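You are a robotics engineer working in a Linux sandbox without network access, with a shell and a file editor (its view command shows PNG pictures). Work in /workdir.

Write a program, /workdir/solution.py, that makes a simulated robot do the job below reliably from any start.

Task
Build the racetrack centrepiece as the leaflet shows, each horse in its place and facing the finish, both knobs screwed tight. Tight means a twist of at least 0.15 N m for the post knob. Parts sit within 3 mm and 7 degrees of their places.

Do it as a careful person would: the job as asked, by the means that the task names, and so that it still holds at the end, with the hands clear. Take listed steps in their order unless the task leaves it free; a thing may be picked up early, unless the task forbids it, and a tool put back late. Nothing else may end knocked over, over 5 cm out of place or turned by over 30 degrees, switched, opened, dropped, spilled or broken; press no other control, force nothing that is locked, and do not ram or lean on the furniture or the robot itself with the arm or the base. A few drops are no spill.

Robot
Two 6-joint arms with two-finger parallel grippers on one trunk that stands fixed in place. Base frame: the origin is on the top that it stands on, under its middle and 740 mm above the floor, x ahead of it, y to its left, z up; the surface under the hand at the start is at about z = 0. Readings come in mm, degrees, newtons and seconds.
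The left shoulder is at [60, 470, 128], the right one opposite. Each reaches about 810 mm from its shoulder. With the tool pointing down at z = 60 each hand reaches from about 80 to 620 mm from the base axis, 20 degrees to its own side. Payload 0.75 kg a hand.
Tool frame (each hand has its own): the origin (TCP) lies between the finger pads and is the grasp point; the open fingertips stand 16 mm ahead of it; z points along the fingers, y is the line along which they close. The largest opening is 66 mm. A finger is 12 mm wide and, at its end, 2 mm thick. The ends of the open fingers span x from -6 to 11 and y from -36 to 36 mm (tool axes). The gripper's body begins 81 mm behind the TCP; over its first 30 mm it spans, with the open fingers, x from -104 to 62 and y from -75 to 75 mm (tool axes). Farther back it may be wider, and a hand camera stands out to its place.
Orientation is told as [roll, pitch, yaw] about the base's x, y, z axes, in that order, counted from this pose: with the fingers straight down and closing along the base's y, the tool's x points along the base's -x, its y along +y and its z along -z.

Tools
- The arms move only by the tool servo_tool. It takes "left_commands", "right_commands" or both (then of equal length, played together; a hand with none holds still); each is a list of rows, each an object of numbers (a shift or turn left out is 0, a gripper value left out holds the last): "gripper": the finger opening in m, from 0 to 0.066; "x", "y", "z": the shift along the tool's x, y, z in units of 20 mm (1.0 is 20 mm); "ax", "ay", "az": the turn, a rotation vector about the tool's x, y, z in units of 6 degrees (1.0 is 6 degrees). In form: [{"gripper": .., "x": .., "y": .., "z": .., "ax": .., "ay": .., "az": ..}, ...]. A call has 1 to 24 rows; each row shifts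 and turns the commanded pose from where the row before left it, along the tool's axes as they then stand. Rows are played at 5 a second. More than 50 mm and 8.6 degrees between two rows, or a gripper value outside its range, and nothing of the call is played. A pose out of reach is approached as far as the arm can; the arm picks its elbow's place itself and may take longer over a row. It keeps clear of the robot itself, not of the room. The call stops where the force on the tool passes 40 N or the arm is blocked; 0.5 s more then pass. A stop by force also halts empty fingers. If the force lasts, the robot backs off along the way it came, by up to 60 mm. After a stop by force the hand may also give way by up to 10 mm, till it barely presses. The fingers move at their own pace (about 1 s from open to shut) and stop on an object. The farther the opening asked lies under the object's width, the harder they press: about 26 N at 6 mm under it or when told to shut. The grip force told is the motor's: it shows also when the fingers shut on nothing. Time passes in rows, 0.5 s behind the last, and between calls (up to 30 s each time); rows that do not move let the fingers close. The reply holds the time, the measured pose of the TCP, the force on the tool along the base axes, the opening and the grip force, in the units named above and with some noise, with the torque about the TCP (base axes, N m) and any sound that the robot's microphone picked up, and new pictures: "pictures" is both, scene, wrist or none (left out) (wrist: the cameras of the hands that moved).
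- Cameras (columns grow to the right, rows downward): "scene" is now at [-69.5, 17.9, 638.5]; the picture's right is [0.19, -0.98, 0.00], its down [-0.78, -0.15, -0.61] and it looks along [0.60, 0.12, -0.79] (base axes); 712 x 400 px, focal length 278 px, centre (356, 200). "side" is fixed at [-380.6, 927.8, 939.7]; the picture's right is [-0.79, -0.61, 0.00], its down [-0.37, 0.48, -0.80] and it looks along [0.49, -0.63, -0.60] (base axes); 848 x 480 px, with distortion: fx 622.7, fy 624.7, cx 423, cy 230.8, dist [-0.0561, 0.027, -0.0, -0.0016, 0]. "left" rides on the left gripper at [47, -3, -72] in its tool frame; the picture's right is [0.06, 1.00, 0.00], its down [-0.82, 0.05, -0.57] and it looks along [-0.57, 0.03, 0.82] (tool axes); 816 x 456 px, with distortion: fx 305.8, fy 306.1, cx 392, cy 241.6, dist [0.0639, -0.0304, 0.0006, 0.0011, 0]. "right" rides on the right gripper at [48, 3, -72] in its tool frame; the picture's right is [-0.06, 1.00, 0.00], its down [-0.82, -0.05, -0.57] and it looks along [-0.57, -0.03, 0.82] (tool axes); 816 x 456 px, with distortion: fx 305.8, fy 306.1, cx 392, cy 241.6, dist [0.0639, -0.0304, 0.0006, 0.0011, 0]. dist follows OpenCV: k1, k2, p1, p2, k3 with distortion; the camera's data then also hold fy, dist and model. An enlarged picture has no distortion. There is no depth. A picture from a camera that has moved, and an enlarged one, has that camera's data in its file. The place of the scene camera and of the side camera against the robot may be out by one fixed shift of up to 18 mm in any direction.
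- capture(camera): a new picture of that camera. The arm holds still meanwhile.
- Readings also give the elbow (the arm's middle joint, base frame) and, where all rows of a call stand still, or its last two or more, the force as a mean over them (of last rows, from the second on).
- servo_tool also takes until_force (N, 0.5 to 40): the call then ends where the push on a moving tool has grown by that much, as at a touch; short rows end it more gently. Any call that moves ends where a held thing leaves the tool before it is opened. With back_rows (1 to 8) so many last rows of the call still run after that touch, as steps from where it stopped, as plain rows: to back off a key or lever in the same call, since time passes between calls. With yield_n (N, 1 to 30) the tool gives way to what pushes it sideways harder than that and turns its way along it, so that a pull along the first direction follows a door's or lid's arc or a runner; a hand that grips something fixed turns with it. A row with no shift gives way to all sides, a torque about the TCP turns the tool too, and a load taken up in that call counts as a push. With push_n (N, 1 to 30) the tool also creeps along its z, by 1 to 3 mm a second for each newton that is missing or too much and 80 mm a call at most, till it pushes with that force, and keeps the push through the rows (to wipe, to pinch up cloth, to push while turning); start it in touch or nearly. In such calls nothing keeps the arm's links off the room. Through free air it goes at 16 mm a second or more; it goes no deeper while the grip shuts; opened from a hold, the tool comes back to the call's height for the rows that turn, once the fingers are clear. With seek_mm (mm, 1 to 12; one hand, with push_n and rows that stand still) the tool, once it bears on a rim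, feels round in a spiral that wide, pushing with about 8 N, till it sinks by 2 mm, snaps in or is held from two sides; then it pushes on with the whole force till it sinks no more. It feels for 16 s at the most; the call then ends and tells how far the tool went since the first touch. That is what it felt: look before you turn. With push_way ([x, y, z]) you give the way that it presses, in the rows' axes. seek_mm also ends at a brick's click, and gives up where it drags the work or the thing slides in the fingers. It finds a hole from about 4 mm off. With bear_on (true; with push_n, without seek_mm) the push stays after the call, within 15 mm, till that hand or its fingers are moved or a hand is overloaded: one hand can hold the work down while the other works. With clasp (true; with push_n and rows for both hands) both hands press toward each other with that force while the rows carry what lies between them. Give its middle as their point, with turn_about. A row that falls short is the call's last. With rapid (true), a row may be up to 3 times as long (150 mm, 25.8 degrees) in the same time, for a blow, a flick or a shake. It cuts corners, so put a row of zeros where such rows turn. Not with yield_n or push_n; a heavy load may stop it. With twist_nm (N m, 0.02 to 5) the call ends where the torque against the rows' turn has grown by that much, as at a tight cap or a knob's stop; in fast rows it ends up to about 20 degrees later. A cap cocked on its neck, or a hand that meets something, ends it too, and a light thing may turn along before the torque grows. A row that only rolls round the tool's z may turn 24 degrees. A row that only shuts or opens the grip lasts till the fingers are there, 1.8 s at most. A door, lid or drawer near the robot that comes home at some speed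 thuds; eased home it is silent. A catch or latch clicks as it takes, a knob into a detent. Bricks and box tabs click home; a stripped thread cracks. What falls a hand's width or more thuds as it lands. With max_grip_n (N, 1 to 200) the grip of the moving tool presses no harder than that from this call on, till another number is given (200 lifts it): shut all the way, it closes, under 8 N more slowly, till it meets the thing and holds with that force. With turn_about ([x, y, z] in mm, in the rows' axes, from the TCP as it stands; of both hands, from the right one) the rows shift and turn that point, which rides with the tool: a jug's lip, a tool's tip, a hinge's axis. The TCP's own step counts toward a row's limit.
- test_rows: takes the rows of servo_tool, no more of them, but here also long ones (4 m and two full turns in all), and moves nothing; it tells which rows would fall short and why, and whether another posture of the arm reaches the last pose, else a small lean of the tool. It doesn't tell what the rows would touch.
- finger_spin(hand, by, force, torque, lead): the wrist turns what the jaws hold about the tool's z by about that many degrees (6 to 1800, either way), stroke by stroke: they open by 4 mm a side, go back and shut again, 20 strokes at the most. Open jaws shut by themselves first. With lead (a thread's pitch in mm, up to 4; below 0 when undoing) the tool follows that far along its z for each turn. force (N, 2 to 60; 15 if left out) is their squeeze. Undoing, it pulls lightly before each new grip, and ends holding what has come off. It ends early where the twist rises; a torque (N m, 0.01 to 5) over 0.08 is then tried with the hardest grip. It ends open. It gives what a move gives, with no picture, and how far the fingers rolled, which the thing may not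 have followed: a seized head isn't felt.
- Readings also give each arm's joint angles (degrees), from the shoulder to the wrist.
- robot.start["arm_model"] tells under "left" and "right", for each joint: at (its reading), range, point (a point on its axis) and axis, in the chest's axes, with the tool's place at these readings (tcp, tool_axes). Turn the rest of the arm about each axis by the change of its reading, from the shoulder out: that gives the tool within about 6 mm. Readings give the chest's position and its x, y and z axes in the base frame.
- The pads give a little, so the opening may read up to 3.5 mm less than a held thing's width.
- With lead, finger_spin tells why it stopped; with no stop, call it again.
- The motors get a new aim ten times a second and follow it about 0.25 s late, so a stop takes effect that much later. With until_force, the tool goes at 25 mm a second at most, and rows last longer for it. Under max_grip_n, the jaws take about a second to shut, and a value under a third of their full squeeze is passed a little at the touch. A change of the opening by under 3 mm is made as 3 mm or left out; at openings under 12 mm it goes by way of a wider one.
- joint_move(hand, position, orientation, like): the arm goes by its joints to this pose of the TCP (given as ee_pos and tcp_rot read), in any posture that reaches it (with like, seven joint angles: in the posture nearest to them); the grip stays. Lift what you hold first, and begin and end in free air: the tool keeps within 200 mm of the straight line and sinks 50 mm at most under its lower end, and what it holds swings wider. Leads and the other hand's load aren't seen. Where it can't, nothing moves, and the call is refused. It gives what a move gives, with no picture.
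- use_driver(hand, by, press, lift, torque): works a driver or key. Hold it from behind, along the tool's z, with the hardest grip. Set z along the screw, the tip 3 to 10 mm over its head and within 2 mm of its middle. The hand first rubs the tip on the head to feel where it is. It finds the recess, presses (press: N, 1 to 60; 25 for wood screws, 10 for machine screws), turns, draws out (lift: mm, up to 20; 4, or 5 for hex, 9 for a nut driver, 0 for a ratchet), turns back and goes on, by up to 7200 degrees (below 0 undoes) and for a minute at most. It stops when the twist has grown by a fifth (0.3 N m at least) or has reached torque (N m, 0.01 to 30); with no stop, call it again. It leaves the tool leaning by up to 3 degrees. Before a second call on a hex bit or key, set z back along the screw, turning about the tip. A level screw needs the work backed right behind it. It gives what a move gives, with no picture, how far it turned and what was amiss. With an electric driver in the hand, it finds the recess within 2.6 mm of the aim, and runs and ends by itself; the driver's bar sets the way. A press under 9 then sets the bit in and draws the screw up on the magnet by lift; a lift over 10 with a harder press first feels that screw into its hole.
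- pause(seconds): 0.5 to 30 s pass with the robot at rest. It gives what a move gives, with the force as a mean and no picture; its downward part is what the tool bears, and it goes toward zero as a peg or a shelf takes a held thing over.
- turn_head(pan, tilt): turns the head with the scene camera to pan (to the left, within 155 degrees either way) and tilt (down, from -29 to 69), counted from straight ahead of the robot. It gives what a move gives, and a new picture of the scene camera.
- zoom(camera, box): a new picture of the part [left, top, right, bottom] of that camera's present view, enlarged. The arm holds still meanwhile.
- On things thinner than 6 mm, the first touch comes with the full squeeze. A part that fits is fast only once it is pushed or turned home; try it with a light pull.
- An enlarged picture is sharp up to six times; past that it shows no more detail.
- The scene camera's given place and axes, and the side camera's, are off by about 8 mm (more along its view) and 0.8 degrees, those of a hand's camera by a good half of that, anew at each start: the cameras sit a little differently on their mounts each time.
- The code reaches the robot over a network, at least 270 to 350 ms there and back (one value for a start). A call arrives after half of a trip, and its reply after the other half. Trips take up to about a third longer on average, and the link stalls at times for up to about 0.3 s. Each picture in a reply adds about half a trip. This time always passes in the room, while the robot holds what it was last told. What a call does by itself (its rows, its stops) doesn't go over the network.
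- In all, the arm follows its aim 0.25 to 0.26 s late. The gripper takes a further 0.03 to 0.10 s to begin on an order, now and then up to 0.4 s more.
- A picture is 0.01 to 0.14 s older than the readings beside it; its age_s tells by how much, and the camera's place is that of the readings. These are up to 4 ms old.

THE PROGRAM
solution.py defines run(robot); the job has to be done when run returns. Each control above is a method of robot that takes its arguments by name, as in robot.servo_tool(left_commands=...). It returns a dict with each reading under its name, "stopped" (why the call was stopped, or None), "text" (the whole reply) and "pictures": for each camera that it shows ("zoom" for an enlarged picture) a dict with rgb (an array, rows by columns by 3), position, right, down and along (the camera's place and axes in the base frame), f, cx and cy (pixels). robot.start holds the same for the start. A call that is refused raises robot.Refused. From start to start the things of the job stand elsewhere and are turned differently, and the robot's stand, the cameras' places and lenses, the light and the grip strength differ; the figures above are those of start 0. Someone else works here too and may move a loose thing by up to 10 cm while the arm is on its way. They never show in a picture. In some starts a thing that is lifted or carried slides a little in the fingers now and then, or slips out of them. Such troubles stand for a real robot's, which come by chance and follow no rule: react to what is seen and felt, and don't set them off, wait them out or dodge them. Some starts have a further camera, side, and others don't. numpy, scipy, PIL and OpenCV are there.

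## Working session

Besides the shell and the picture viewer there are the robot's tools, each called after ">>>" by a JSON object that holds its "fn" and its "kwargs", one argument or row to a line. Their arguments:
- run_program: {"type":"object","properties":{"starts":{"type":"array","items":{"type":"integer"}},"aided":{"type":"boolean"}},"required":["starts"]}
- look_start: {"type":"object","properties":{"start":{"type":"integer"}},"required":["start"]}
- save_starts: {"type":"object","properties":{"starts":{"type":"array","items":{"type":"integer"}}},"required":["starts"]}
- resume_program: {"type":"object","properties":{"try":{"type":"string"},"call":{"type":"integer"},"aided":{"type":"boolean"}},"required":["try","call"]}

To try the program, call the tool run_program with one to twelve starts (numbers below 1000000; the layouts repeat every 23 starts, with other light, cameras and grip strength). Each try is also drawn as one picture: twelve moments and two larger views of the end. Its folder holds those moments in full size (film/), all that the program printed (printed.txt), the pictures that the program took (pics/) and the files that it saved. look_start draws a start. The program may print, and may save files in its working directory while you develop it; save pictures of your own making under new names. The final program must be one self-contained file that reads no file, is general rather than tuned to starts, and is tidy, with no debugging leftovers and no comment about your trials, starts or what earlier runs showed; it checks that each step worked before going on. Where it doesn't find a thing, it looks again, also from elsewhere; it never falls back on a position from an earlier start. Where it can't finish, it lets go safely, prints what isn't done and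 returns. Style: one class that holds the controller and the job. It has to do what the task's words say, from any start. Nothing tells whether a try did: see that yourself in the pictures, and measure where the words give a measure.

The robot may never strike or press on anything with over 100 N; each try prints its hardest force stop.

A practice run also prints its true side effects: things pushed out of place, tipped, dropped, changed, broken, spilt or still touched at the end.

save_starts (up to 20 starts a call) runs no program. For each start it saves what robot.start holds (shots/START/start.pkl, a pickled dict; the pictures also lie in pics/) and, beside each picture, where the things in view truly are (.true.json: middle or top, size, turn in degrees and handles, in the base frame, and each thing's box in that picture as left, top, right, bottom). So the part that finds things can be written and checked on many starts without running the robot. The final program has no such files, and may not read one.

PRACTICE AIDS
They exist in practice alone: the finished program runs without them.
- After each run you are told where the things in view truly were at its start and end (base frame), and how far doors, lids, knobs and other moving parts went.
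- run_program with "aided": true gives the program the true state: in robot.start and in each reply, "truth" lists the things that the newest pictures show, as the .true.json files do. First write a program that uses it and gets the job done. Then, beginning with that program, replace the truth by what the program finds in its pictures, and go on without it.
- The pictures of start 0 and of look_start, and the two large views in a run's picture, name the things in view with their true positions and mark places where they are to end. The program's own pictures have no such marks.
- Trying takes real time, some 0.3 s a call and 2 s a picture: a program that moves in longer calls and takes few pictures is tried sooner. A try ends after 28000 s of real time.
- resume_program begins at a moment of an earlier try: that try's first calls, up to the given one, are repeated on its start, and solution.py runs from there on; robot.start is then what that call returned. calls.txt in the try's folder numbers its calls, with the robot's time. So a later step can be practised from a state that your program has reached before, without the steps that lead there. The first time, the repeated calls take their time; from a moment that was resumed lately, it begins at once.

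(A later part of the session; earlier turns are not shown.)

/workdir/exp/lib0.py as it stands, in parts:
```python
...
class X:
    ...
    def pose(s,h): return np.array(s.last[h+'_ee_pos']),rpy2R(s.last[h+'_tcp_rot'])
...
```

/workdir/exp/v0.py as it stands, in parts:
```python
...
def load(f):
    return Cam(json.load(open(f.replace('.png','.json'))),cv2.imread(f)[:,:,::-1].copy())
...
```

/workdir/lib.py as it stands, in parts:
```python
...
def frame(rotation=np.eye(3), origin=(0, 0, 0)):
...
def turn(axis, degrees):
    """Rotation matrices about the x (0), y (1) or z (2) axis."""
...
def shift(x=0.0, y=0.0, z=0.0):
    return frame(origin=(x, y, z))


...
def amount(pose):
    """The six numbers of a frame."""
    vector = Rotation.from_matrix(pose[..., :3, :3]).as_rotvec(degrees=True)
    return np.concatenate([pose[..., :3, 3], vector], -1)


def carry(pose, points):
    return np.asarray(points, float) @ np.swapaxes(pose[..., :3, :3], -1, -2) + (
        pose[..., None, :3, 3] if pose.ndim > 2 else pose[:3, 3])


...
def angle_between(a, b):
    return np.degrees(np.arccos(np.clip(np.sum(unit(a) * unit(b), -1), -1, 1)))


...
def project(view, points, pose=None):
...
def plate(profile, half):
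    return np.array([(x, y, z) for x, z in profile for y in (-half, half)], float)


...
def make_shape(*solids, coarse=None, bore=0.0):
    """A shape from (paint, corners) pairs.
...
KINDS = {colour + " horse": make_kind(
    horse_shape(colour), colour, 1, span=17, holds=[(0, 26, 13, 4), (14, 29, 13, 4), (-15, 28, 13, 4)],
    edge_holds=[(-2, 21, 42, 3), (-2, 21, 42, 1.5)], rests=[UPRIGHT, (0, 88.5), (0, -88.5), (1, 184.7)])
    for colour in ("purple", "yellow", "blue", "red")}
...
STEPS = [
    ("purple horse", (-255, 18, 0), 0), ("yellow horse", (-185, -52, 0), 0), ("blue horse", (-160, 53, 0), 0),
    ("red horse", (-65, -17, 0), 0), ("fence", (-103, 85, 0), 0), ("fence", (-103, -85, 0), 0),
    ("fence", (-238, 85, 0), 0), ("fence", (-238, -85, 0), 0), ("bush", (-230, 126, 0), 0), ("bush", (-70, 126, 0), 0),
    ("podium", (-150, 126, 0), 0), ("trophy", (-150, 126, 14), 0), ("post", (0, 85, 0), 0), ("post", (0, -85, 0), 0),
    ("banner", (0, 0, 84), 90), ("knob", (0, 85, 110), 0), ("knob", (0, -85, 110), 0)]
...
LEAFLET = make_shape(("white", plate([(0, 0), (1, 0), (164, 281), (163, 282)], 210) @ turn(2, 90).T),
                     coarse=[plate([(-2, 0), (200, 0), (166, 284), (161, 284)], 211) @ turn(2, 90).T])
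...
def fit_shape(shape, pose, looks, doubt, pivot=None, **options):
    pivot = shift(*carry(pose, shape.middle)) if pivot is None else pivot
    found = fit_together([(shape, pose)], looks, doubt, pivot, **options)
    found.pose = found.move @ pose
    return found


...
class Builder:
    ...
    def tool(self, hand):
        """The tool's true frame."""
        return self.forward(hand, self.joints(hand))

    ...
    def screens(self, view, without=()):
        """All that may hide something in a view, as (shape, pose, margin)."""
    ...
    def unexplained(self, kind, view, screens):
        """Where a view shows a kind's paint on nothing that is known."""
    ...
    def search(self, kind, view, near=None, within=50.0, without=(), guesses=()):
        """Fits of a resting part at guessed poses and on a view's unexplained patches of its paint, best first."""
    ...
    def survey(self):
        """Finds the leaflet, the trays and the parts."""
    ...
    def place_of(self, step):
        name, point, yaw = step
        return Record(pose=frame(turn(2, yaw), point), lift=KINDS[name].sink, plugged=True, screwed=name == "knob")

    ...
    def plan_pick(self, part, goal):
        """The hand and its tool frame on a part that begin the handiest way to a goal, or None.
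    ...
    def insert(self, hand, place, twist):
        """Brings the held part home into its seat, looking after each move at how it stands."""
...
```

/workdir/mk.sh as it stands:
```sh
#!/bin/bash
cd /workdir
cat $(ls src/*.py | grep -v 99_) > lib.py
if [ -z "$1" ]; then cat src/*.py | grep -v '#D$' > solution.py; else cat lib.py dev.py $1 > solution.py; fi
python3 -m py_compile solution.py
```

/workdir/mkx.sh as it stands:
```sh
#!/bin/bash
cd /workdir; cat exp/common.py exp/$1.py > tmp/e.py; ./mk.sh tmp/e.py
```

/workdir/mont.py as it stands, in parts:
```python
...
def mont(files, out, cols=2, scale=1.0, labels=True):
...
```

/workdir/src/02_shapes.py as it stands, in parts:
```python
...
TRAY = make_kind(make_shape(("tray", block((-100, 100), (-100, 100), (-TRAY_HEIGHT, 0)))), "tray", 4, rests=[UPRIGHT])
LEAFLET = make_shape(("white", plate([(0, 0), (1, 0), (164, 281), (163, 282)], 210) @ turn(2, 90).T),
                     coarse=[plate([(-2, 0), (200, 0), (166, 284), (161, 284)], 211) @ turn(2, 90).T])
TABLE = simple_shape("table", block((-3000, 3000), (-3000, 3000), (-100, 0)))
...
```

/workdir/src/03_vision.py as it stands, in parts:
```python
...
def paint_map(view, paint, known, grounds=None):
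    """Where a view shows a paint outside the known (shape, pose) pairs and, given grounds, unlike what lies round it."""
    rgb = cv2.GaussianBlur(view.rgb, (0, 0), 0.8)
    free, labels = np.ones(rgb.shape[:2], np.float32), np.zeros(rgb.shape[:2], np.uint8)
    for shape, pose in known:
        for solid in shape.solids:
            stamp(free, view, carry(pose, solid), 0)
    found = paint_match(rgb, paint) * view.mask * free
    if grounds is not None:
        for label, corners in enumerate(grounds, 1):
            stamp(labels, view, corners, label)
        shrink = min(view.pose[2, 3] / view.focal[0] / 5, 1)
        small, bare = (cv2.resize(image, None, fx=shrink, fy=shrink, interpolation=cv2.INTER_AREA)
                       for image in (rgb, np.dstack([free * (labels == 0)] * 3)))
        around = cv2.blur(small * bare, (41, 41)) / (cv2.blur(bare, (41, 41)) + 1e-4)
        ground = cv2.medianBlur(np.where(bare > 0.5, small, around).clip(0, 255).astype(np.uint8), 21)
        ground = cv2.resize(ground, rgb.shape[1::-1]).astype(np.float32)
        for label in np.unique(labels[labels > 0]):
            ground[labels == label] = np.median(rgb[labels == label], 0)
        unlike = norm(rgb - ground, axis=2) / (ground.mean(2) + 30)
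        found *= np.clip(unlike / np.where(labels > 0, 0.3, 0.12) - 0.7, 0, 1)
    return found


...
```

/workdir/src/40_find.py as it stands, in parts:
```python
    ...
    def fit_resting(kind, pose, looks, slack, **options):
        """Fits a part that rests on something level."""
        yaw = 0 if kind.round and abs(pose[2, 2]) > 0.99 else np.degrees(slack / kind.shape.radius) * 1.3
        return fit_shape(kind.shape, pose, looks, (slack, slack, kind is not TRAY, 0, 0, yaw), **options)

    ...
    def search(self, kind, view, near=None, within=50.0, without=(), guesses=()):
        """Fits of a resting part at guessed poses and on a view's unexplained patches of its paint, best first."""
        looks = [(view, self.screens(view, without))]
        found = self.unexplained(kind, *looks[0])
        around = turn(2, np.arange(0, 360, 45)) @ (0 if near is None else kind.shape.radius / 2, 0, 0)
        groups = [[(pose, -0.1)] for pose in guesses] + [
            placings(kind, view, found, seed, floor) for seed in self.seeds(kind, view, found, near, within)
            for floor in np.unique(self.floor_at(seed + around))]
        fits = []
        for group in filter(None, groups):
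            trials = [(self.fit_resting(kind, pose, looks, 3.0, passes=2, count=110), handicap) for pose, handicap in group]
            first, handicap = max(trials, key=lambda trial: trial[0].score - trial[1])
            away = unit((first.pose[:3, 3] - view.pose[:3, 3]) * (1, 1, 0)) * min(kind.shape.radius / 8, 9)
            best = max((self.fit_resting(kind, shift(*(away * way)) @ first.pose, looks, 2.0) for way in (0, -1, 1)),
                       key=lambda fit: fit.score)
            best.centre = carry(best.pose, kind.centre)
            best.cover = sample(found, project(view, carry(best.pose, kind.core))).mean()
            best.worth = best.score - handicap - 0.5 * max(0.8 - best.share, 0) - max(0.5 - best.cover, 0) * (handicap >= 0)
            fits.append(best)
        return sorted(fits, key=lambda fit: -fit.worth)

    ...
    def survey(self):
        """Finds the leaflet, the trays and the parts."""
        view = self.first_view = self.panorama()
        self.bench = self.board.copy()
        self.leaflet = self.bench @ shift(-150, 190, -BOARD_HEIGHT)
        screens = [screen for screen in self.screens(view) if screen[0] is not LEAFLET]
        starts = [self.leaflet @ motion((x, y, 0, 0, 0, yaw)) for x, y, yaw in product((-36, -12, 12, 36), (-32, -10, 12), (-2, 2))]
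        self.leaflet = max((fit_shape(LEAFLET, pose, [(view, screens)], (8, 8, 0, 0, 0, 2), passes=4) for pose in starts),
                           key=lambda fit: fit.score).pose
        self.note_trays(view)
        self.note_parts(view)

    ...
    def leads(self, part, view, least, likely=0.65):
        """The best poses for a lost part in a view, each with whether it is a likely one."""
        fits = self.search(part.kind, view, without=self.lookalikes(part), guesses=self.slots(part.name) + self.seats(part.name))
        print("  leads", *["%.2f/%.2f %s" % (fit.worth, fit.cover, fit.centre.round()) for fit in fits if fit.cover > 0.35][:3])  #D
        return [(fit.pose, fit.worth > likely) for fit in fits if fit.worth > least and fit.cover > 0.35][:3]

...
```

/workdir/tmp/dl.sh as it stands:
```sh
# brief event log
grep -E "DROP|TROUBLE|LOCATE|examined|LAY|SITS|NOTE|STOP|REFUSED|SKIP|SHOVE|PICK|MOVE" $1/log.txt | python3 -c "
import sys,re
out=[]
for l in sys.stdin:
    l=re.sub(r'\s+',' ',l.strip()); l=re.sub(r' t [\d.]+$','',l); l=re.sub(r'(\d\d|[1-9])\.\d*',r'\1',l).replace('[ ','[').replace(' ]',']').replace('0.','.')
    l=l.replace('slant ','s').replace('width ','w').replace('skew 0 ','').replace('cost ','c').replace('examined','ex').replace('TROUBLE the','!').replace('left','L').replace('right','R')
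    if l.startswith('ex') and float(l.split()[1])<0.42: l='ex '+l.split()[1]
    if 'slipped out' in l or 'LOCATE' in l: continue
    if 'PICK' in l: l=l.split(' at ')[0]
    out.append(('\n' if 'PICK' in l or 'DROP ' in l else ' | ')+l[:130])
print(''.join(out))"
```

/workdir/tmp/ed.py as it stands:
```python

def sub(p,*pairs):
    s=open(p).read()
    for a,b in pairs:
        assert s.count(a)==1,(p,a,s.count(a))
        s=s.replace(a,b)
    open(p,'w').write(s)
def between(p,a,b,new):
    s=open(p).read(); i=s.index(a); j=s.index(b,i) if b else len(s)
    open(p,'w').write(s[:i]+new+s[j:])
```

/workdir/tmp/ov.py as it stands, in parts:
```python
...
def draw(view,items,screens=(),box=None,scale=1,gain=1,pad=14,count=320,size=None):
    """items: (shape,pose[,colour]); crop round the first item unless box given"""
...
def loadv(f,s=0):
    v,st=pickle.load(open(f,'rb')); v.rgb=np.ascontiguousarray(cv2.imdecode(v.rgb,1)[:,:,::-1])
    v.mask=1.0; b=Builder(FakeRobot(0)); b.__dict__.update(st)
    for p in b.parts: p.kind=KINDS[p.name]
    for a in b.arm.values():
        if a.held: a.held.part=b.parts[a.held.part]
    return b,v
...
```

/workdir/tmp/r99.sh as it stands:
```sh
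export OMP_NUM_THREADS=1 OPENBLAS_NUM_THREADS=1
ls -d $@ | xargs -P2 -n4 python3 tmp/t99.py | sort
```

View /workdir/tmp/a.png

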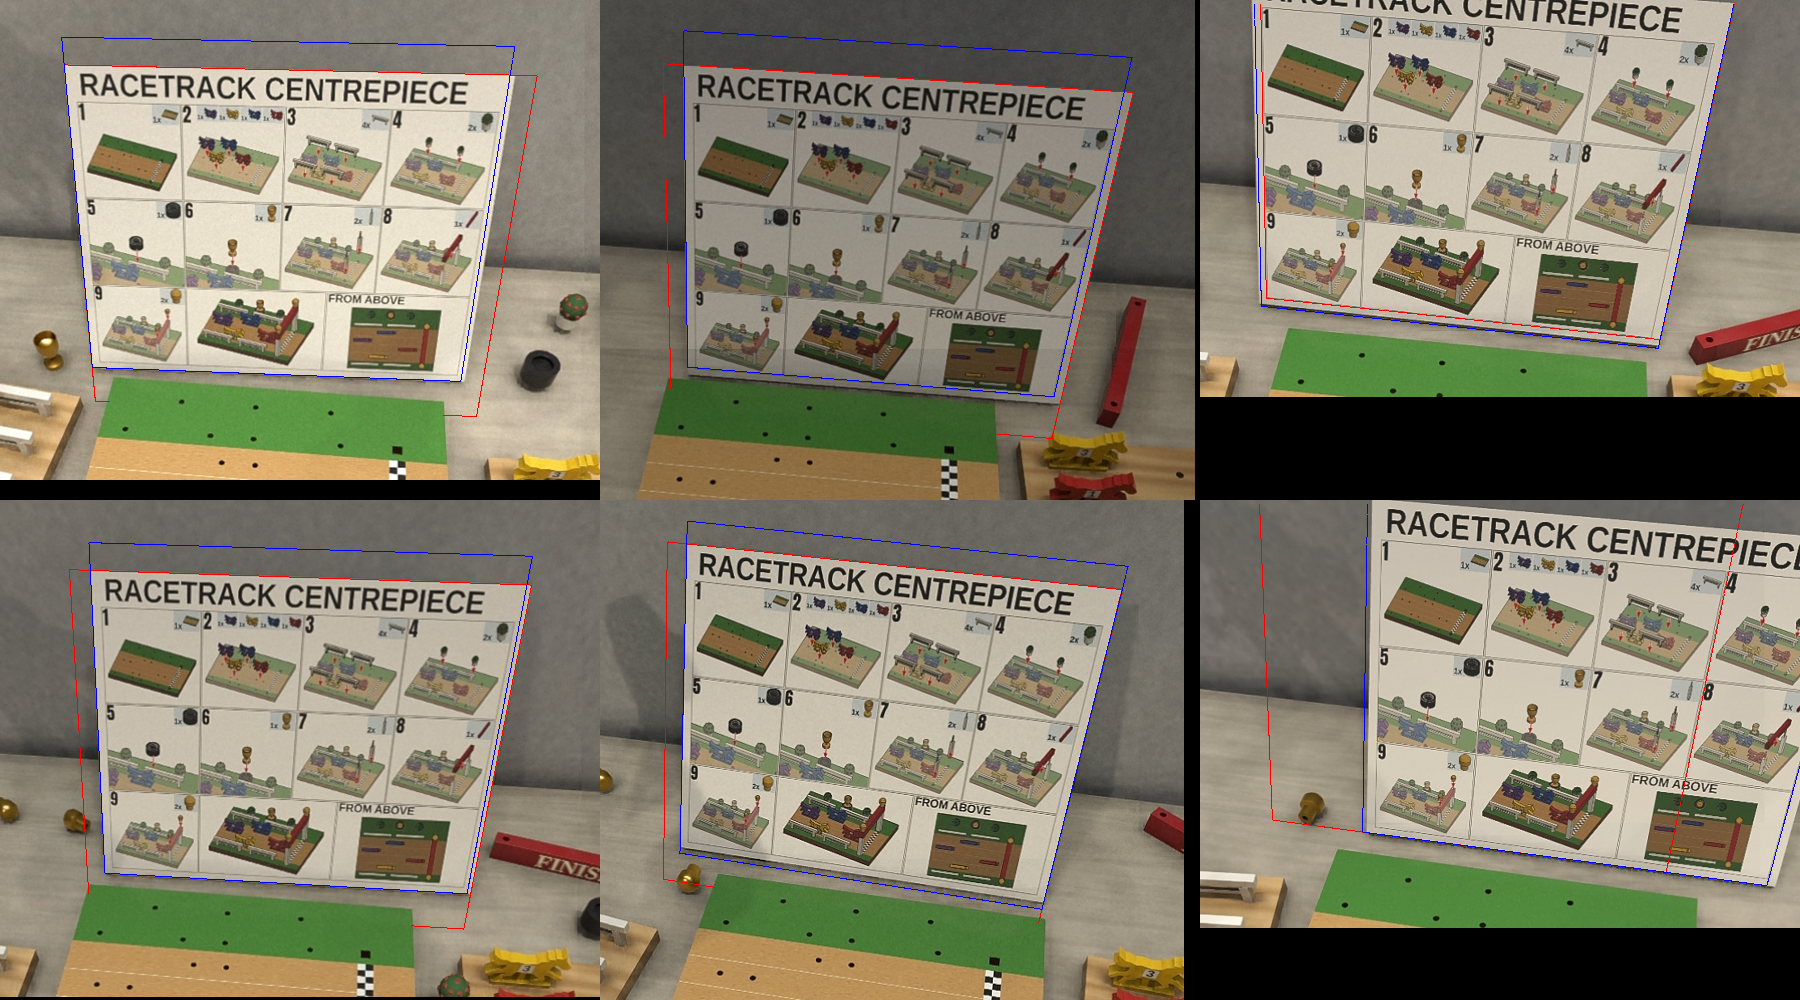

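```bash
cd /workdir && python3 -c "
import json,glob
for f in sorted(glob.glob('shots/0/pics/*scene*true.json')): print([t for t in (json.load(open(f)) if isinstance(json.load(open(f)),list) else json.load(open(f)).get('things',[])) if 'leaf' in t['name']])"
cat > tmp/t101.py <<'E'
import sys,glob,time,os,pickle,io,contextlib; sys.path.insert(0,'tmp')
from ov import *
np.set_printoptions(precision=2,suppress=True,linewidth=200)
# corners of the leaflet from 4 line fits, per view; then common shape
data=[]
for run in sorted(glob.glob('runs/03[12]*')):
    if not os.path.exists(run+'/state_survey.pkl'): continue
    b,v=loadv(sorted(glob.glob(run+'/v/*pano*'))[0]); old=pickle.load(open(run+'/state_survey.pkl','rb'))['leaflet']
    b.bench=b.board; b.leaflet=old; sc=[s for s in b.screens(v) if s[0] is not LEAFLET]
    if project(v,carry(old,[(-210,164,270),(210,164,270)]))[:,1].min()>5: data.append((run,v,sc,old))
print(len(data))
def shape(w,d,h,z=3): return make_shape(("white", plate([(0, z), (1, z), (d+1, h-1), (d, h)], w) @ turn(2, 90).T))
res=[]
for w,d,h in product((210,214,218),(100,125,150,175),np.arange(240,311,10)):
    if abs(h-(262-(d-164)*.55))>16: continue
    sh=shape(w,d,h); s=[max(fit_shape(sh,o@shift(x,y),[(v,sc)],(6,6,0,0,0,1),passes=3).score for x,y in((0,0),(0,-10))) for r,v,sc,o in data]
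    res.append((round(np.mean(s),3),w,d,h))
print(sorted(res)[::-1][:12])
E
time python3 tmp/t101.py | sed 's/np.float64//g;s/np.int64//g'
```

```text
[]
11
[((0.688), 210, 150, (270)), ((0.679), 214, 150, (260)), ((0.679), 210, 150, (260)), ((0.672), 210, 150, (280)), ((0.638), 218, 150, (260)), ((0.579), 214, 150, (270)), ((0.558), 218, 150, (270)), ((0.54), 214, 150, (280)), ((0.54), 210, 125, (270)), ((0.538), 210, 175, (240)), ((0.535), 214, 175, (270)), ((0.534), 210, 175, (260))]
real	0m23.527s
user	0m23.333s
sys	0m0.362s
```

```bash
cd /workdir && python3 - <<'E'
s=open('tmp/t101.py').read()
s=s[:s.index('res=[]')]+'''
res=[]
for w,d,h,z in product((210,212,214),(144,150,156),(254,259,264),(0,4)):
    sh=shape(w,d,h,z); s=[max(fit_shape(sh,o@shift(x,y),[(v,sc)],(6,6,0,0,0,1),passes=3,least_grain=1.5).score for x,y in((0,0),(0,-10))) for r,v,sc,o in data]
    res.append((round(np.mean(s),3),w,d,h,z))
print(sorted(res)[::-1][:8]); sh=shape(*max(res)[1:])
mont([draw(v,[(sh,max((fit_shape(sh,o@shift(x,y),[(v,sc)],(6,6,0,0,0,1),passes=3,least_grain=1.5) for x,y in((0,0),(0,-10))),key=lambda f:f.score).pose,(0,0,255))],sc,pad=30,count=500,size=(480,400)) for r,v,sc,o in data[:8]],'tmp/a.png',4)
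'''
open('tmp/t101.py','w').write(s)
E
rm -f tmp/a.png; python3 tmp/t101.py | sed 's/np.float64//g;s/np.int64//g'
```

```text
11
[((0.924), 210, 150, 264, 4), ((0.913), 212, 150, 264, 0), ((0.898), 210, 156, 264, 4), ((0.886), 212, 156, 259, 0), ((0.868), 214, 150, 259, 0), ((0.868), 212, 144, 254, 0), ((0.858), 212, 150, 264, 4), ((0.856), 212, 144, 264, 4)]
```

View /workdir/tmp/a.png

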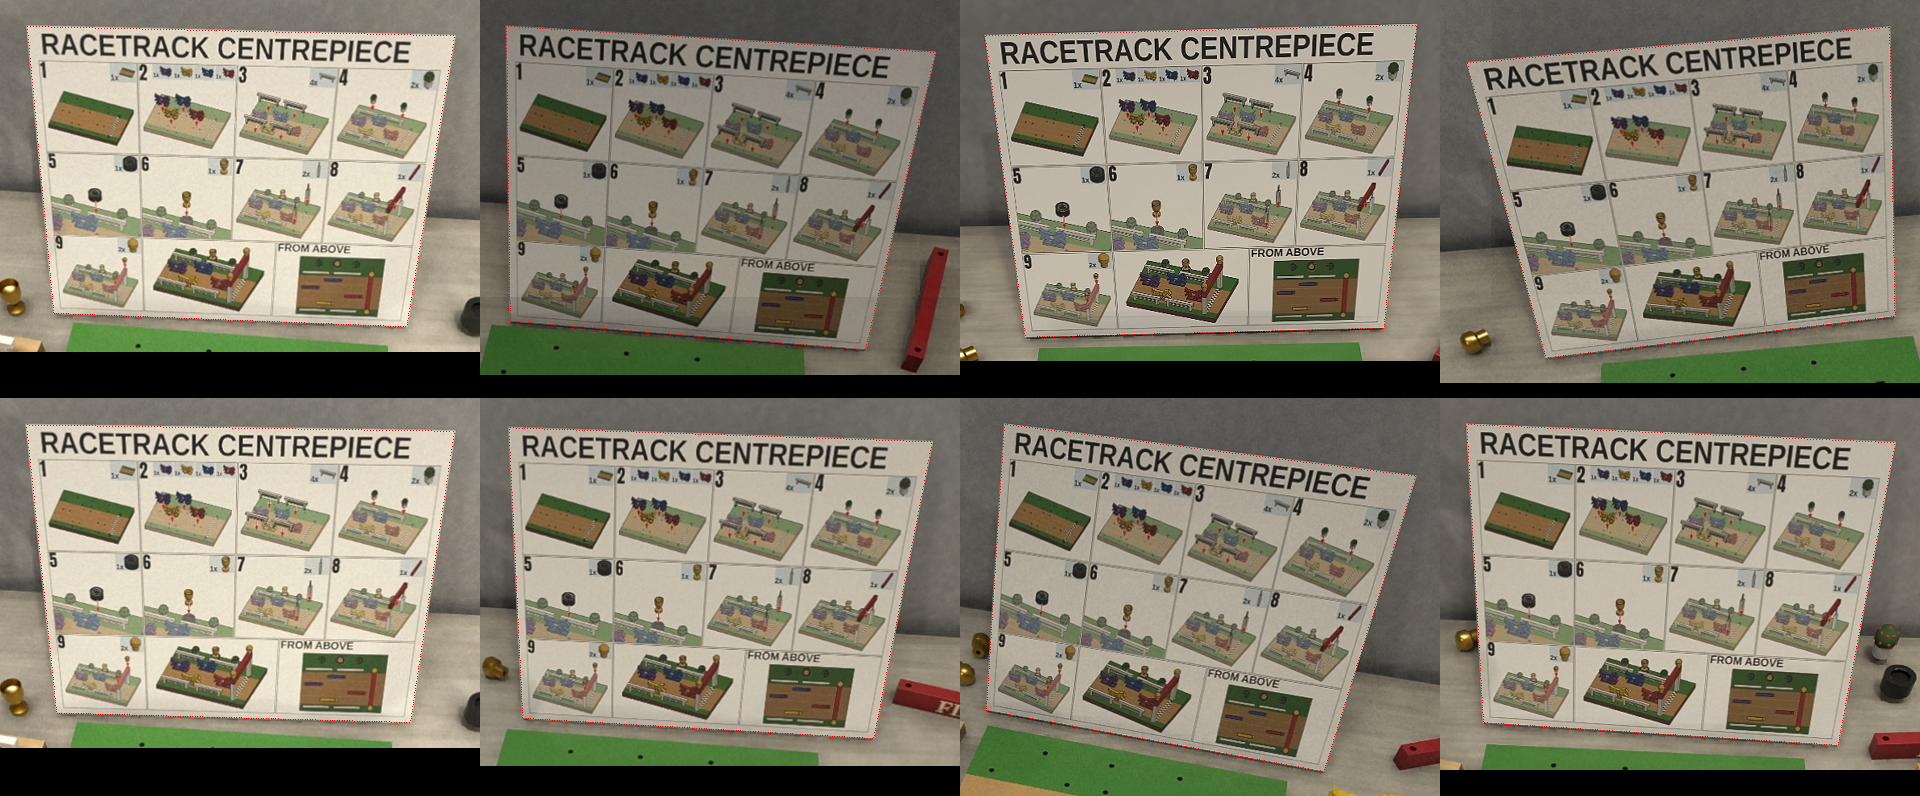

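```bash
cd /workdir && cat > tmp/e1.py <<'E'
from ed import *
sub('src/02_shapes.py',('plate([(0, 0), (1, 0), (164, 281), (163, 282)], 210)','plate([(0, 4), (1, 4), (151, 263), (150, 264)], 210)'),
('plate([(-2, 0), (200, 0), (166, 284), (161, 284)], 211)','plate([(-4, 0), (195, 0), (154, 267), (149, 267)], 211)'))
sub('src/40_find.py',('''product((-36, -12, 12, 36), (-32, -10, 12), (-2, 2))]
        self.leaflet = max((fit_shape(LEAFLET, pose, [(view, screens)], (8, 8, 0, 0, 0, 2), passes=4) for pose in starts),
                           key=lambda fit: fit.score).pose
''','''product(range(-72, 97, 24), (-14, 10), (-2, 2))]
        fits = [fit_shape(LEAFLET, pose, [(view, screens)], (8, 8, 0, 0, 0, 2), passes=4, least_grain=1.5) for pose in starts]
        self.leaflet = max(fits, key=lambda fit: fit.score).pose
'''))
sub('src/03_vision.py',('view.mask * free\n','view.mask * cv2.erode(free, np.ones((3, 3)))\n'))
E
python3 tmp/e1.py; ./mkx.sh e9; time bash tmp/r99.sh runs/03[12]*
```

```text
031_100 27s 17 leaflet [ 2. -3.  0.] lost [] new []
031_101 27s 17 leaflet [  4. -14.   0.] lost [] new []
031_102 27s 17 leaflet [  2. -16.  -0.] lost [] new []
031_103 25s 16 leaflet [-0. -5.  0.] lost [] new []
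031_92 26s 17 leaflet [  5. -16.  -0.] lost [] new []
031_93 26s 17 leaflet [  6. -15.   0.] lost [] new []
031_94 25s 17 leaflet [ -5. -15.   0.] lost [('trophy', 373, 460, 12)] new [('trophy', 366, 452, 23)]
031_95 30s 17 leaflet [ 0. -3. -0.] lost [] new []
031_96 29s 17 leaflet [  3. -12.  -0.] lost [] new []
031_97 28s 17 leaflet [  4. -14.  -0.] lost [] new [('podium', 362, -406, 26)]
031_98 28s 17 leaflet [ 2. -4.  0.] lost [] new []
031_99 27s 17 leaflet [-1. -3.  0.] lost [] new []
032_100 31s 17 leaflet [  5. -10.   0.] lost [] new []
032_103 25s 17 leaflet [-0. -5.  0.] lost [('knob', 505, 695, 12)] new [('trophy', 488, 674, 23), ('knob', 252, 395, 11)]
032_12 30s 16 leaflet [ 2. -4. -0.] lost [] new []
032_13 26s 17 leaflet [-0. -1.  0.] lost [] new []
032_14 28s 17 leaflet [  5. -13.   0.] lost [] new []
032_15 31s 17 leaflet [  4. -12.   0.] lost [] new []
032_16 26s 17 leaflet [ 1. -4. -0.] lost [] new []
032_17 29s 17 leaflet [  4. -13.  -0.] lost [] new []
032_19 26s 17 leaflet [  3. -12.  -0.] lost [] new []
032_20 28s 17 leaflet [0. 6. 0.] lost [] new []
032_21 28s 17 leaflet [ 6. -4. -0.] lost [] new []
real	5m37.969s
user	10m7.140s
sys	0m29.469s
```

```bash
cd /workdir && cat > tmp/t102.py <<'E'
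import sys,glob,time,os,pickle,io,contextlib; sys.path.insert(0,'tmp')
from ov import *
np.set_printoptions(precision=2,suppress=True,linewidth=200)
run,name=sys.argv[1:3]; P=np.array(eval(sys.argv[3]),float); k=KINDS[name]
b,v=loadv(sorted(glob.glob('runs/'+run+'/v/*pano*'))[0]); b.panorama=lambda:v; b.survey()
print([(p.name,p.pose[:3,3].round()) for p in b.parts if p.kind.paint==k.paint and p.pose is not None])
F=b.search(k,v); print([('%.2f %.2f %.2f'%(f.worth,f.score,f.cover),f.centre.round()) for f in F if norm(f.centre-P)<80], [round(f.worth,2) for f in F[:4]])
found=b.unexplained(k,v,b.screens(v)); f=min(F,key=lambda f:norm(f.centre-P)); px=project(v,P).astype(int); box=np.r_[px-150,px+150]
a=draw(v,[(k.shape,f.pose,(0,0,255))]+[(p.kind.shape,p.pose,(255,0,255)) for p in b.parts if p.pose is not None],box=box,scale=2)
mont([a,cv2.resize(np.dstack([found[box[1]:box[3],box[0]:box[2]]*255]*3).astype(np.uint8),(600,600)),cv2.resize(np.dstack([found*255]*3).astype(np.uint8),(712,400),interpolation=cv2.INTER_AREA)],'tmp/a.png',3)
E
rm -f tmp/a.png; python3 tmp/t102.py 032_start12 post 290,426,26 | sed 's/np.float64//g;s/array//g'
```

```text
[('fence', ([195., 344.,  18.])), ('fence', ([245., 341.,  18.])), ('fence', ([345., 335.,  18.])), ('fence', ([295., 337.,  18.])), ('post', ([307., 438.,  18.]))]
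[('0.37 0.55 0.42', ([279., 432.,  25.]))] [(0.37), (0.33), (0.25), (0.17)]
```

View /workdir/tmp/a.png

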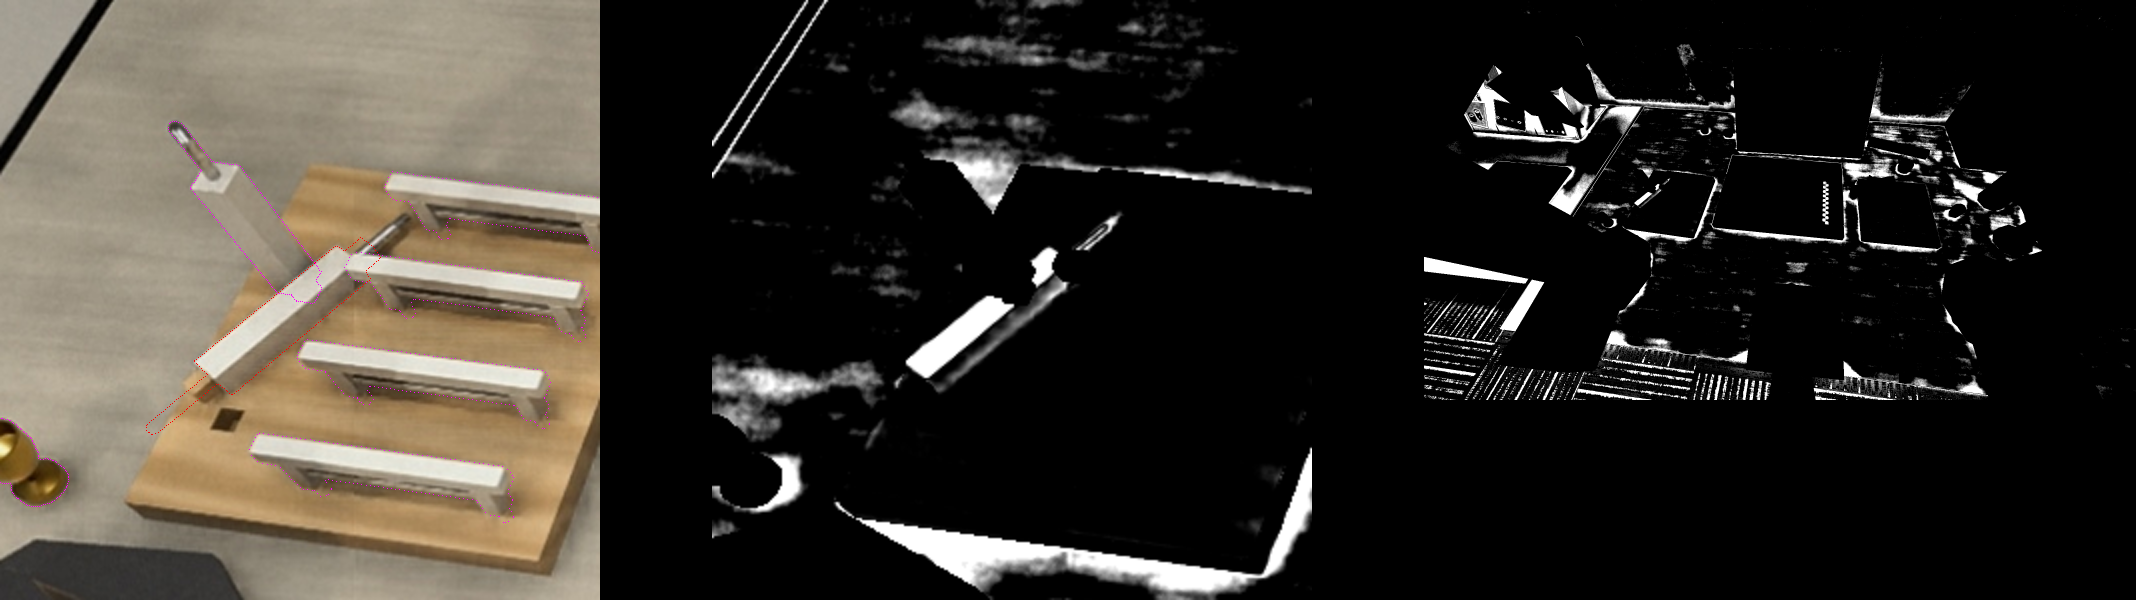

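```bash
cd /workdir && cat > tmp/e1.py <<'E'
from ed import *
sub('src/40_find.py',('''            best = max((self.fit_resting(kind, shift(*(away * way)) @ first.pose, looks, 2.0) for way in (0, -1, 1)),
                       key=lambda fit: fit.score)
''','''            centre = shift(*carry(first.pose, kind.centre))
            ends = centre @ frame(turn(2, [0] if kind.round or first.pose[2, 2] > 0.99 else [0, 180])) @ inv(centre) @ first.pose
            best = max((self.fit_resting(kind, shift(*(away * way)) @ pose, looks, 2.0) for pose in ends for way in (0, -1, 1)),
                       key=lambda fit: fit.score)
'''))
E
python3 tmp/e1.py; ./mkx.sh e9; python3 tmp/t102.py 032_start12 post 290,426,26 | sed 's/np.float64//g;s/array//g' | tail -1; cat > tmp/t98.py <<'E'
import sys,glob; sys.path.insert(0,'tmp')
from ov import *
np.set_printoptions(precision=1,suppress=True,linewidth=200)
b,v=loadv('runs/032_start12/v/0528_pano.pkl'); k=KINDS['post']
p=[p for p in b.parts if p.name=='post' and p.pose is None][0]
L=b.leads(p,v,.2); p.pose=L[0][0]; print(amount(p.pose),p.pose[:3,2]); b.permitted=lambda *a:True; b.failed=[]
pl=b.plan_pick(p,b.place_of(STEPS[13])); print(pl and (pl.cost,pl.width,amount(pl.skew)[3],angle_between(pl.tool[:3,2],(0,0,-1))))
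E
python3 tmp/t98.py
```

```text
[] [(0.33), (0.25), (0.17), (0.17)]
  leads 0.55/0.69 [281. 431.  23.] 0.34/1.00 [-44. 631.   5.] 0.32/0.40 [227. -81.  63.]
[245.  454.4  24.   26.2  87.2 -26.2] [ 0.8 -0.6  0. ]
(np.float64(6.696972342795636), np.int64(16), np.float64(0.0), np.float64(0.0))
```

```bash
cd /workdir && bash tmp/dl.sh runs/032_start17 | sed -n 10,18p | cut -c1-420; grep -n "board 0\.\|board is" runs/032_start17/log.txt | awk '{print}' | sed 's/  */ /g' | awk -F'[][]' '{split($2,a," "); if (a[1]^2+a[2]^2>2 || $0~/TROUBLE/ || $1~/board 0.[0-5]/) print}' | head
```

```text
[274] PICK fence L s15 w10 c.9 | [282] MOVE L c.3 goal
[304] PICK bush L s15 w29 c.4 | [311] MOVE L c.3 goal
[333] PICK bush R s4 w29 c.1 | [342] MOVE R c.1 goal
[363] PICK podium R s15 w38 c3 | [370] MOVE R c12 handover | [384] MOVE L c6 handover | [397] MOVE R c1 goal | [435] ! board is not where it was | [443] MOVE R c6 goal | [461] ! board is not where it was | [469] MOVE R c6 goal
[491] PICK trophy L s15 w26 c1 | [500] MOVE L c.9 goal
[517] PICK post L s45 w16 c3 | [521] ! post is not where it was | ex .35 | ex .39 | ex .23 | ex .37 | ex .33 | ex .17 | ex .33 | ex .34 | ex .21 | ex .37 | ex .23 | ex .39 | ex .25 | ex .26 | ex .39 | ex .66 [.7 .61 .69 .57 .] [441 381 18 -. -. -97]
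[805] PICK post L s45 w16 c3 | [812] MOVE L c5 [. -85 .] | [820] ! post has shifted in the fingers | [827] MOVE L c2 goal
[847] PICK post L s8 w16 c.2 | [856] MOVE L c.2 goal
[879] PICK banner R s0 w18 c.2 | [888] MOVE R c.2 goal
387: board 0.76 [ 0.77 -1.52 0. 0. 0. -0.27]
426:[435] TROUBLE the board is not where it was
427: board 0.10 [-1.55 -0.99 0. 0. 0. -0.44]
457:[461] TROUBLE the board is not where it was
458: board 0.09 [-2.23 -1.6 0. 0. 0. -0.43]
```

```bash
cd /workdir && sed -n '386,428p;438,460p;468,495p' runs/032_start17/log.txt | grep -v "stands\|settle" | sed 's/  */ /g; s/\] \[[^]]*\]$/]/' | cut -c1-130; ls runs/032_start17/v | awk -F_ '$1>=397 && $1<=470' | tr '\n' ' '
```

```text
[397] MOVE right cost 1.5 goal t 620.9
 board 0.76 [ 0.77 -1.52 0. 0. 0. -0.27]
 error 0.59 [(86, 0.26), (73, 0.55), (62, 0.44), (9, 0.36), (97, 0.78), (84, 0.82)] [-0.67 0.33 0.06 -0.02 -0.08 0.41]
 error 0.63 [(141, 0.64), (42, 0.96), (87, 0.77), (145, 0.47), (181, 0.55), (112, 0.67), (112, 0.64)] [-0.11 0.31 -0.3 0.2 0.09 -0
 error 0.66 [(113, 0.69), (48, 0.93), (122, 0.57), (175, 0.54), (167, 0.65), (56, 0.6), (138, 0.7)] [ 0.07 0.98 1.17 -0.2 0.3 0.18
 held 0.82 [(124, 0.86), (88, 0.8)] [ 0.7 0.17 -0.82 0.5 -0.6 0.02]
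 [404] OFF miss 0.87 height 22.53 [ 0.08 -1.07 22.53 0.88 -0.22 -0.19]
 dip [-0.17 -0.18 8.22]
 error 0.56 [(64, 0.14), (53, 0.46), (73, 0.35), (89, 0.77), (78, 0.87)] [-0.56 0.1 -0.18 0.06 -0.09 0.22]
 error 0.63 [(120, 0.74), (42, 0.96), (86, 0.76), (146, 0.49), (177, 0.55), (69, 0.54), (74, 0.54)] [-0.13 0.25 -0.1 0.21 0.06 -0.
 error 0.64 [(85, 0.6), (29, 0.9), (122, 0.56), (174, 0.52), (181, 0.66), (40, 0.59), (138, 0.72)] [ 0.06 1.04 1.27 -0.19 0.29 0.1
 held 0.71 [(122, 0.73), (81, 0.71)] [ 0.05 -0.1 0.09 -0.04 -0.37 -0.15]
 [409] OFF miss 0.37 height 8.38 [0.06 0.29 8.38 0.36 0.21 0.2 ]
 press 11 17 [-0.4 -0.4 -8.96]
 error 0.55 [(58, 0.15), (47, 0.4), (80, 0.36), (82, 0.79), (62, 0.87)] [-0.78 -0.14 -1.13 0.07 -0.09 0.16]
 error 0.63 [(113, 0.79), (42, 0.95), (79, 0.76), (146, 0.47), (177, 0.55), (53, 0.54), (63, 0.5)] [-0. 0.3 -0.02 0.23 0.06 -0.04]
 error 0.62 [(80, 0.58), (30, 0.87), (122, 0.54), (166, 0.5), (184, 0.63), (20, 0.4), (138, 0.7)] [-0.15 1.09 1.35 -0.17 0.26 0.18
 held 0.71 [(116, 0.78), (23, 0.45)] [-2.04 -0.18 1.26 -0.45 -8.62 0. ]
 [414] OFF miss 5.67 height -0.45 [-1.25 3.67 -0.59 8.7 3.58 0.14]
 press 15 11 [-7.75 10.33 -3.22]
 error 0.20 [(69, 0.09), (14, 0.1), (58, 0.15), (78, 0.14), (128, 0.34)] [ 0.63 0.15 0.5 0.01 0.02 -0.23]
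 error 0.23 [(107, 0.2), (13, 0.02), (37, 0.13), (118, 0.18), (268, 0.31)] [-5.44 -5.68 -0.12 0.01 -0. 0.31]
 error 0.31 [(95, 0.16), (10, 0.28), (86, 0.23), (23, 0.21), (157, 0.22), (115, 0.7)] [ 5.27 -3.88 0.27 0.07 0.04 0.11]
 held 0.65 [(121, 0.82), (35, 0.2)] [ 2.7 0.26 -3.91 0.1 -1.38 -0.02]
 [420] OFF miss 15.38 height -0.18 [ 6.58 13.61 -0.19 2.22 1.31 4.96]
 dip [ 0.35 0.14 10.59]
 error 0.20 [(74, 0.1), (20, 0.09), (74, 0.19), (83, 0.11), (73, 0.44)] [0.56 1.16 0.48 0.02 0.01 0.29]
 error 0.18 [(106, 0.12), (63, 0.06), (45, 0.28), (109, 0.21), (185, 0.17), (6, 0.4), (50, 0.4)] [-6.12 0.66 0.08 0.04 -0.01 -0.05
 error 0.32 [(72, 0.3), (42, 0.28), (99, 0.21), (100, 0.21), (158, 0.22), (114, 0.69)] [ 5.08 -3.79 -0.04 -0.06 -0.03 0.1 ]
 held 0.64 [(121, 0.85), (51, 0.3)] [ 0.8 0.16 -0.69 -0.09 2.28 0.02]
 [427] OFF miss 1.65 height 11.56 [ 0.29 -1.07 11.55 -2.78 -0.59 -0.11]
 dip [ 0.92 0.12 11.3 ]
 error 0.19 [(72, 0.11), (23, 0.12), (74, 0.15), (80, 0.1), (75, 0.42)] [ 0.38 0.75 0.72 0.02 -0.02 -0.07]
 error 0.18 [(103, 0.12), (62, 0.06), (46, 0.26), (126, 0.19), (187, 0.19), (29, 0.38), (60, 0.38)] [-6.15 0.41 0.24 0.02 0.01 -0.
 error 0.30 [(81, 0.3), (42, 0.26), (99, 0.2), (158, 0.11), (157, 0.23), (113, 0.71)] [ 5.2 -3.75 0.05 -0.12 -0.01 0.12]
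[435] TROUBLE the board is not where it was
 board 0.10 [-1.55 -0.99 0. 0. 0. -0.44]
[443] MOVE right cost 6.5 goal t 679.6
 board 0.77 [ 0.01 -0.04 0. 0. 0. -0.01]
 error 0.57 [(85, 0.16), (37, 0.59), (69, 0.37), (84, 0.86), (75, 0.84)] [-0.76 0.16 0.22 -0. -0.04 0.23]
 error 0.65 [(99, 0.82), (43, 0.96), (35, 0.74), (151, 0.51), (146, 0.54), (30, 0.69), (27, 0.37)] [-0.12 0.22 0.11 0.29 0.02 -0.0
 error 0.62 [(65, 0.55), (23, 0.91), (110, 0.59), (128, 0.39), (164, 0.56), (53, 0.74), (122, 0.73)] [-0.23 0.56 0.98 -0.2 0.24 0.
 held 0.82 [(121, 0.88), (56, 0.8)] [ 0.02 -0.12 0.08 0.4 0.54 0.11]
 [449] OFF miss 0.95 height 21.10 [ 0.64 -0.57 21.1 -0.47 -0.31 -0.15]
 dip [ 0.24 -0.37 4.7 ]
 error 0.56 [(66, 0.14), (18, 0.45), (72, 0.34), (83, 0.82), (63, 0.87)] [-0.63 0.11 0.11 -0. -0.03 0.23]
 error 0.65 [(96, 0.83), (43, 0.95), (30, 0.76), (145, 0.49), (147, 0.52), (7, 0.62), (9, 0.46)] [-0.14 0.17 0.23 0.28 -0.01 -0.09
 error 0.53 [(50, 0.39), (102, 0.55), (121, 0.38), (182, 0.51), (12, 0.57), (122, 0.73)] [-0.19 0.15 1.36 0.09 0.27 0.07]
 held 0.78 [(121, 0.79), (11, 0.78)] [-0.05 -0.07 0.06 0.22 0.22 0.05]
 [455] OFF miss 0.25 height 4.73 [-0.14 -0.23 4.73 -0.12 -0.46 0.04]
 press 11 13 [-9.58 11.74 -4.92]
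 error 0.19 [(66, 0.1), (13, 0.1), (54, 0.15), (82, 0.12), (124, 0.33)] [-0.29 0.14 0.12 -0.01 -0.02 0.13]
 error 0.16 [(97, 0.14), (27, 0.04), (23, 0.13), (73, 0.14), (110, 0.25)] [-0.88 -2.87 -0.22 -0.01 0. 0.19]
 error 0.28 [(64, 0.19), (39, 0.15), (106, 0.2), (62, 0.19), (158, 0.19), (113, 0.7)] [ 4.57 -3.03 -0.07 0.01 -0.05 0.13]
[461] TROUBLE the board is not where it was
 board 0.09 [-2.23 -1.6 0. 0. 0. -0.43]
[469] MOVE right cost 6.8 goal t 714.7
 board 0.79 [ 0.02 -0.03 0. 0. 0. -0. ]
 error 0.51 [(46, 0.16), (84, 0.58), (93, 0.46), (53, 0.44), (90, 0.71)] [-0.94 0.72 -1.16 0.12 0.1 0.17]
 error 0.61 [(140, 0.57), (54, 0.96), (124, 0.69), (199, 0.53), (188, 0.52), (117, 0.63), (118, 0.66)] [-0.45 0.3 -0.01 0.23 -0.01
 error 0.59 [(137, 0.58), (42, 0.93), (112, 0.59), (175, 0.59), (267, 0.44), (71, 0.64), (106, 0.67)] [-0.26 0.33 1.3 -0.21 0.11 -
 held 0.86 [(123, 0.86), (59, 0.82), (101, 0.9)] [-0.41 -0.13 0.15 0.1 0.22 -0.05]
 [475] OFF miss 1.15 height 23.37 [-0.95 0.59 23.38 -0.08 -0.07 -0.01]
 dip [-0.13 -0.64 5.86]
 error 0.50 [(39, 0.23), (63, 0.51), (91, 0.41), (34, 0.42), (72, 0.78)] [-1.24 0.62 -0.83 0.11 0.07 0.06]
 error 0.61 [(139, 0.61), (43, 0.96), (124, 0.69), (199, 0.54), (188, 0.51), (96, 0.6), (117, 0.66)] [-0.44 0.27 0.12 0.25 0.02 -0
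 error 0.58 [(141, 0.58), (38, 0.91), (112, 0.61), (175, 0.59), (285, 0.44), (39, 0.56), (106, 0.68)] [-0.28 0.49 1.79 -0.18 0.07 
 held 0.84 [(123, 0.84), (33, 0.74), (55, 0.93)] [-0.04 0.04 -0.03 0.31 -0.01 -0.13]
 [481] OFF miss 0.65 height 5.55 [-0.12 0.61 5.55 0.16 -0.18 0.26]
 press 11 15 [-0.42 -0.12 -6.56]
 error 0.51 [(40, 0.24), (57, 0.52), (91, 0.41), (30, 0.4), (66, 0.8)] [-1.08 0.39 -1.02 0.06 0.11 0.04]
 error 0.61 [(142, 0.63), (43, 0.96), (124, 0.7), (199, 0.55), (187, 0.52), (82, 0.55), (118, 0.63)] [-0.09 0.45 0.17 0.21 0.01 -0
 error 0.58 [(144, 0.57), (38, 0.91), (112, 0.62), (176, 0.59), (289, 0.44), (28, 0.58), (106, 0.67)] [-0.52 0.62 1.89 -0.16 0.04 
 held 0.86 [(125, 0.86), (28, 0.73), (46, 0.96)] [ 0.33 0.01 -0.92 -0.03 0.47 -0.05]
 [486] OFF miss 0.63 height 0.15 [ 0.43 0.35 0.15 0.04 -0.49 0.58]
 error 0.51 [(65, 0.12), (64, 0.6), (152, 0.53), (28, 0.45), (68, 0.72)] [-1.03 0.27 -1.26 0.12 0.1 0.14]
 error 0.61 [(153, 0.59), (43, 0.96), (124, 0.7), (199, 0.54), (187, 0.52), (117, 0.62), (117, 0.65)] [-0.09 0.41 0.02 0.24 0.03 -
 error 0.58 [(158, 0.55), (38, 0.91), (112, 0.61), (177, 0.56), (289, 0.43), (113, 0.66), (109, 0.68)] [-0.42 0.84 1.5 -0.19 0.11 
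 put 0.84 [(149, 0.78), (106, 0.89), (102, 0.84)]
CHECKPOINT s11 call 491 t 748.3
[491] PICK trophy left slant 15 width 26 skew 0 cost 1.1 at [520.82 454.33 -1.24] t 748.3
0397_right.pkl 0398_zscene.pkl 0402_right.pkl 0403_zscene.pkl 0404_zleft.pkl 0407_right.pkl 0408_zscene.pkl 0409_zleft.pkl 0412_right.pkl 0413_zscene.pkl 0414_zleft.pkl 0418_right.pkl 0419_zscene.pkl 0420_zleft.pkl 0425_right.pkl 0426_zscene.pkl 0427_zleft.pkl 0432_right.pkl 0433_zscene.pkl 0434_zleft.pkl 0438_zscene.pkl 0440_zscene.pkl 0441_zscene.pkl 0442_zleft.pkl 0443_zright.pkl 0444_zscene.pkl 0447_right.pkl 0448_zscene.pkl 0449_zleft.pkl 0453_right.pkl 0454_zscene.pkl 0455_zleft.pkl 0458_right.pkl 0459_zscene.pkl 0460_zleft.pkl 0464_zscene.pkl 0466_zscene.pkl 0467_zscene.pkl 0468_zleft.pkl 0469_zright.pkl 0470_zscene.pkl 
```

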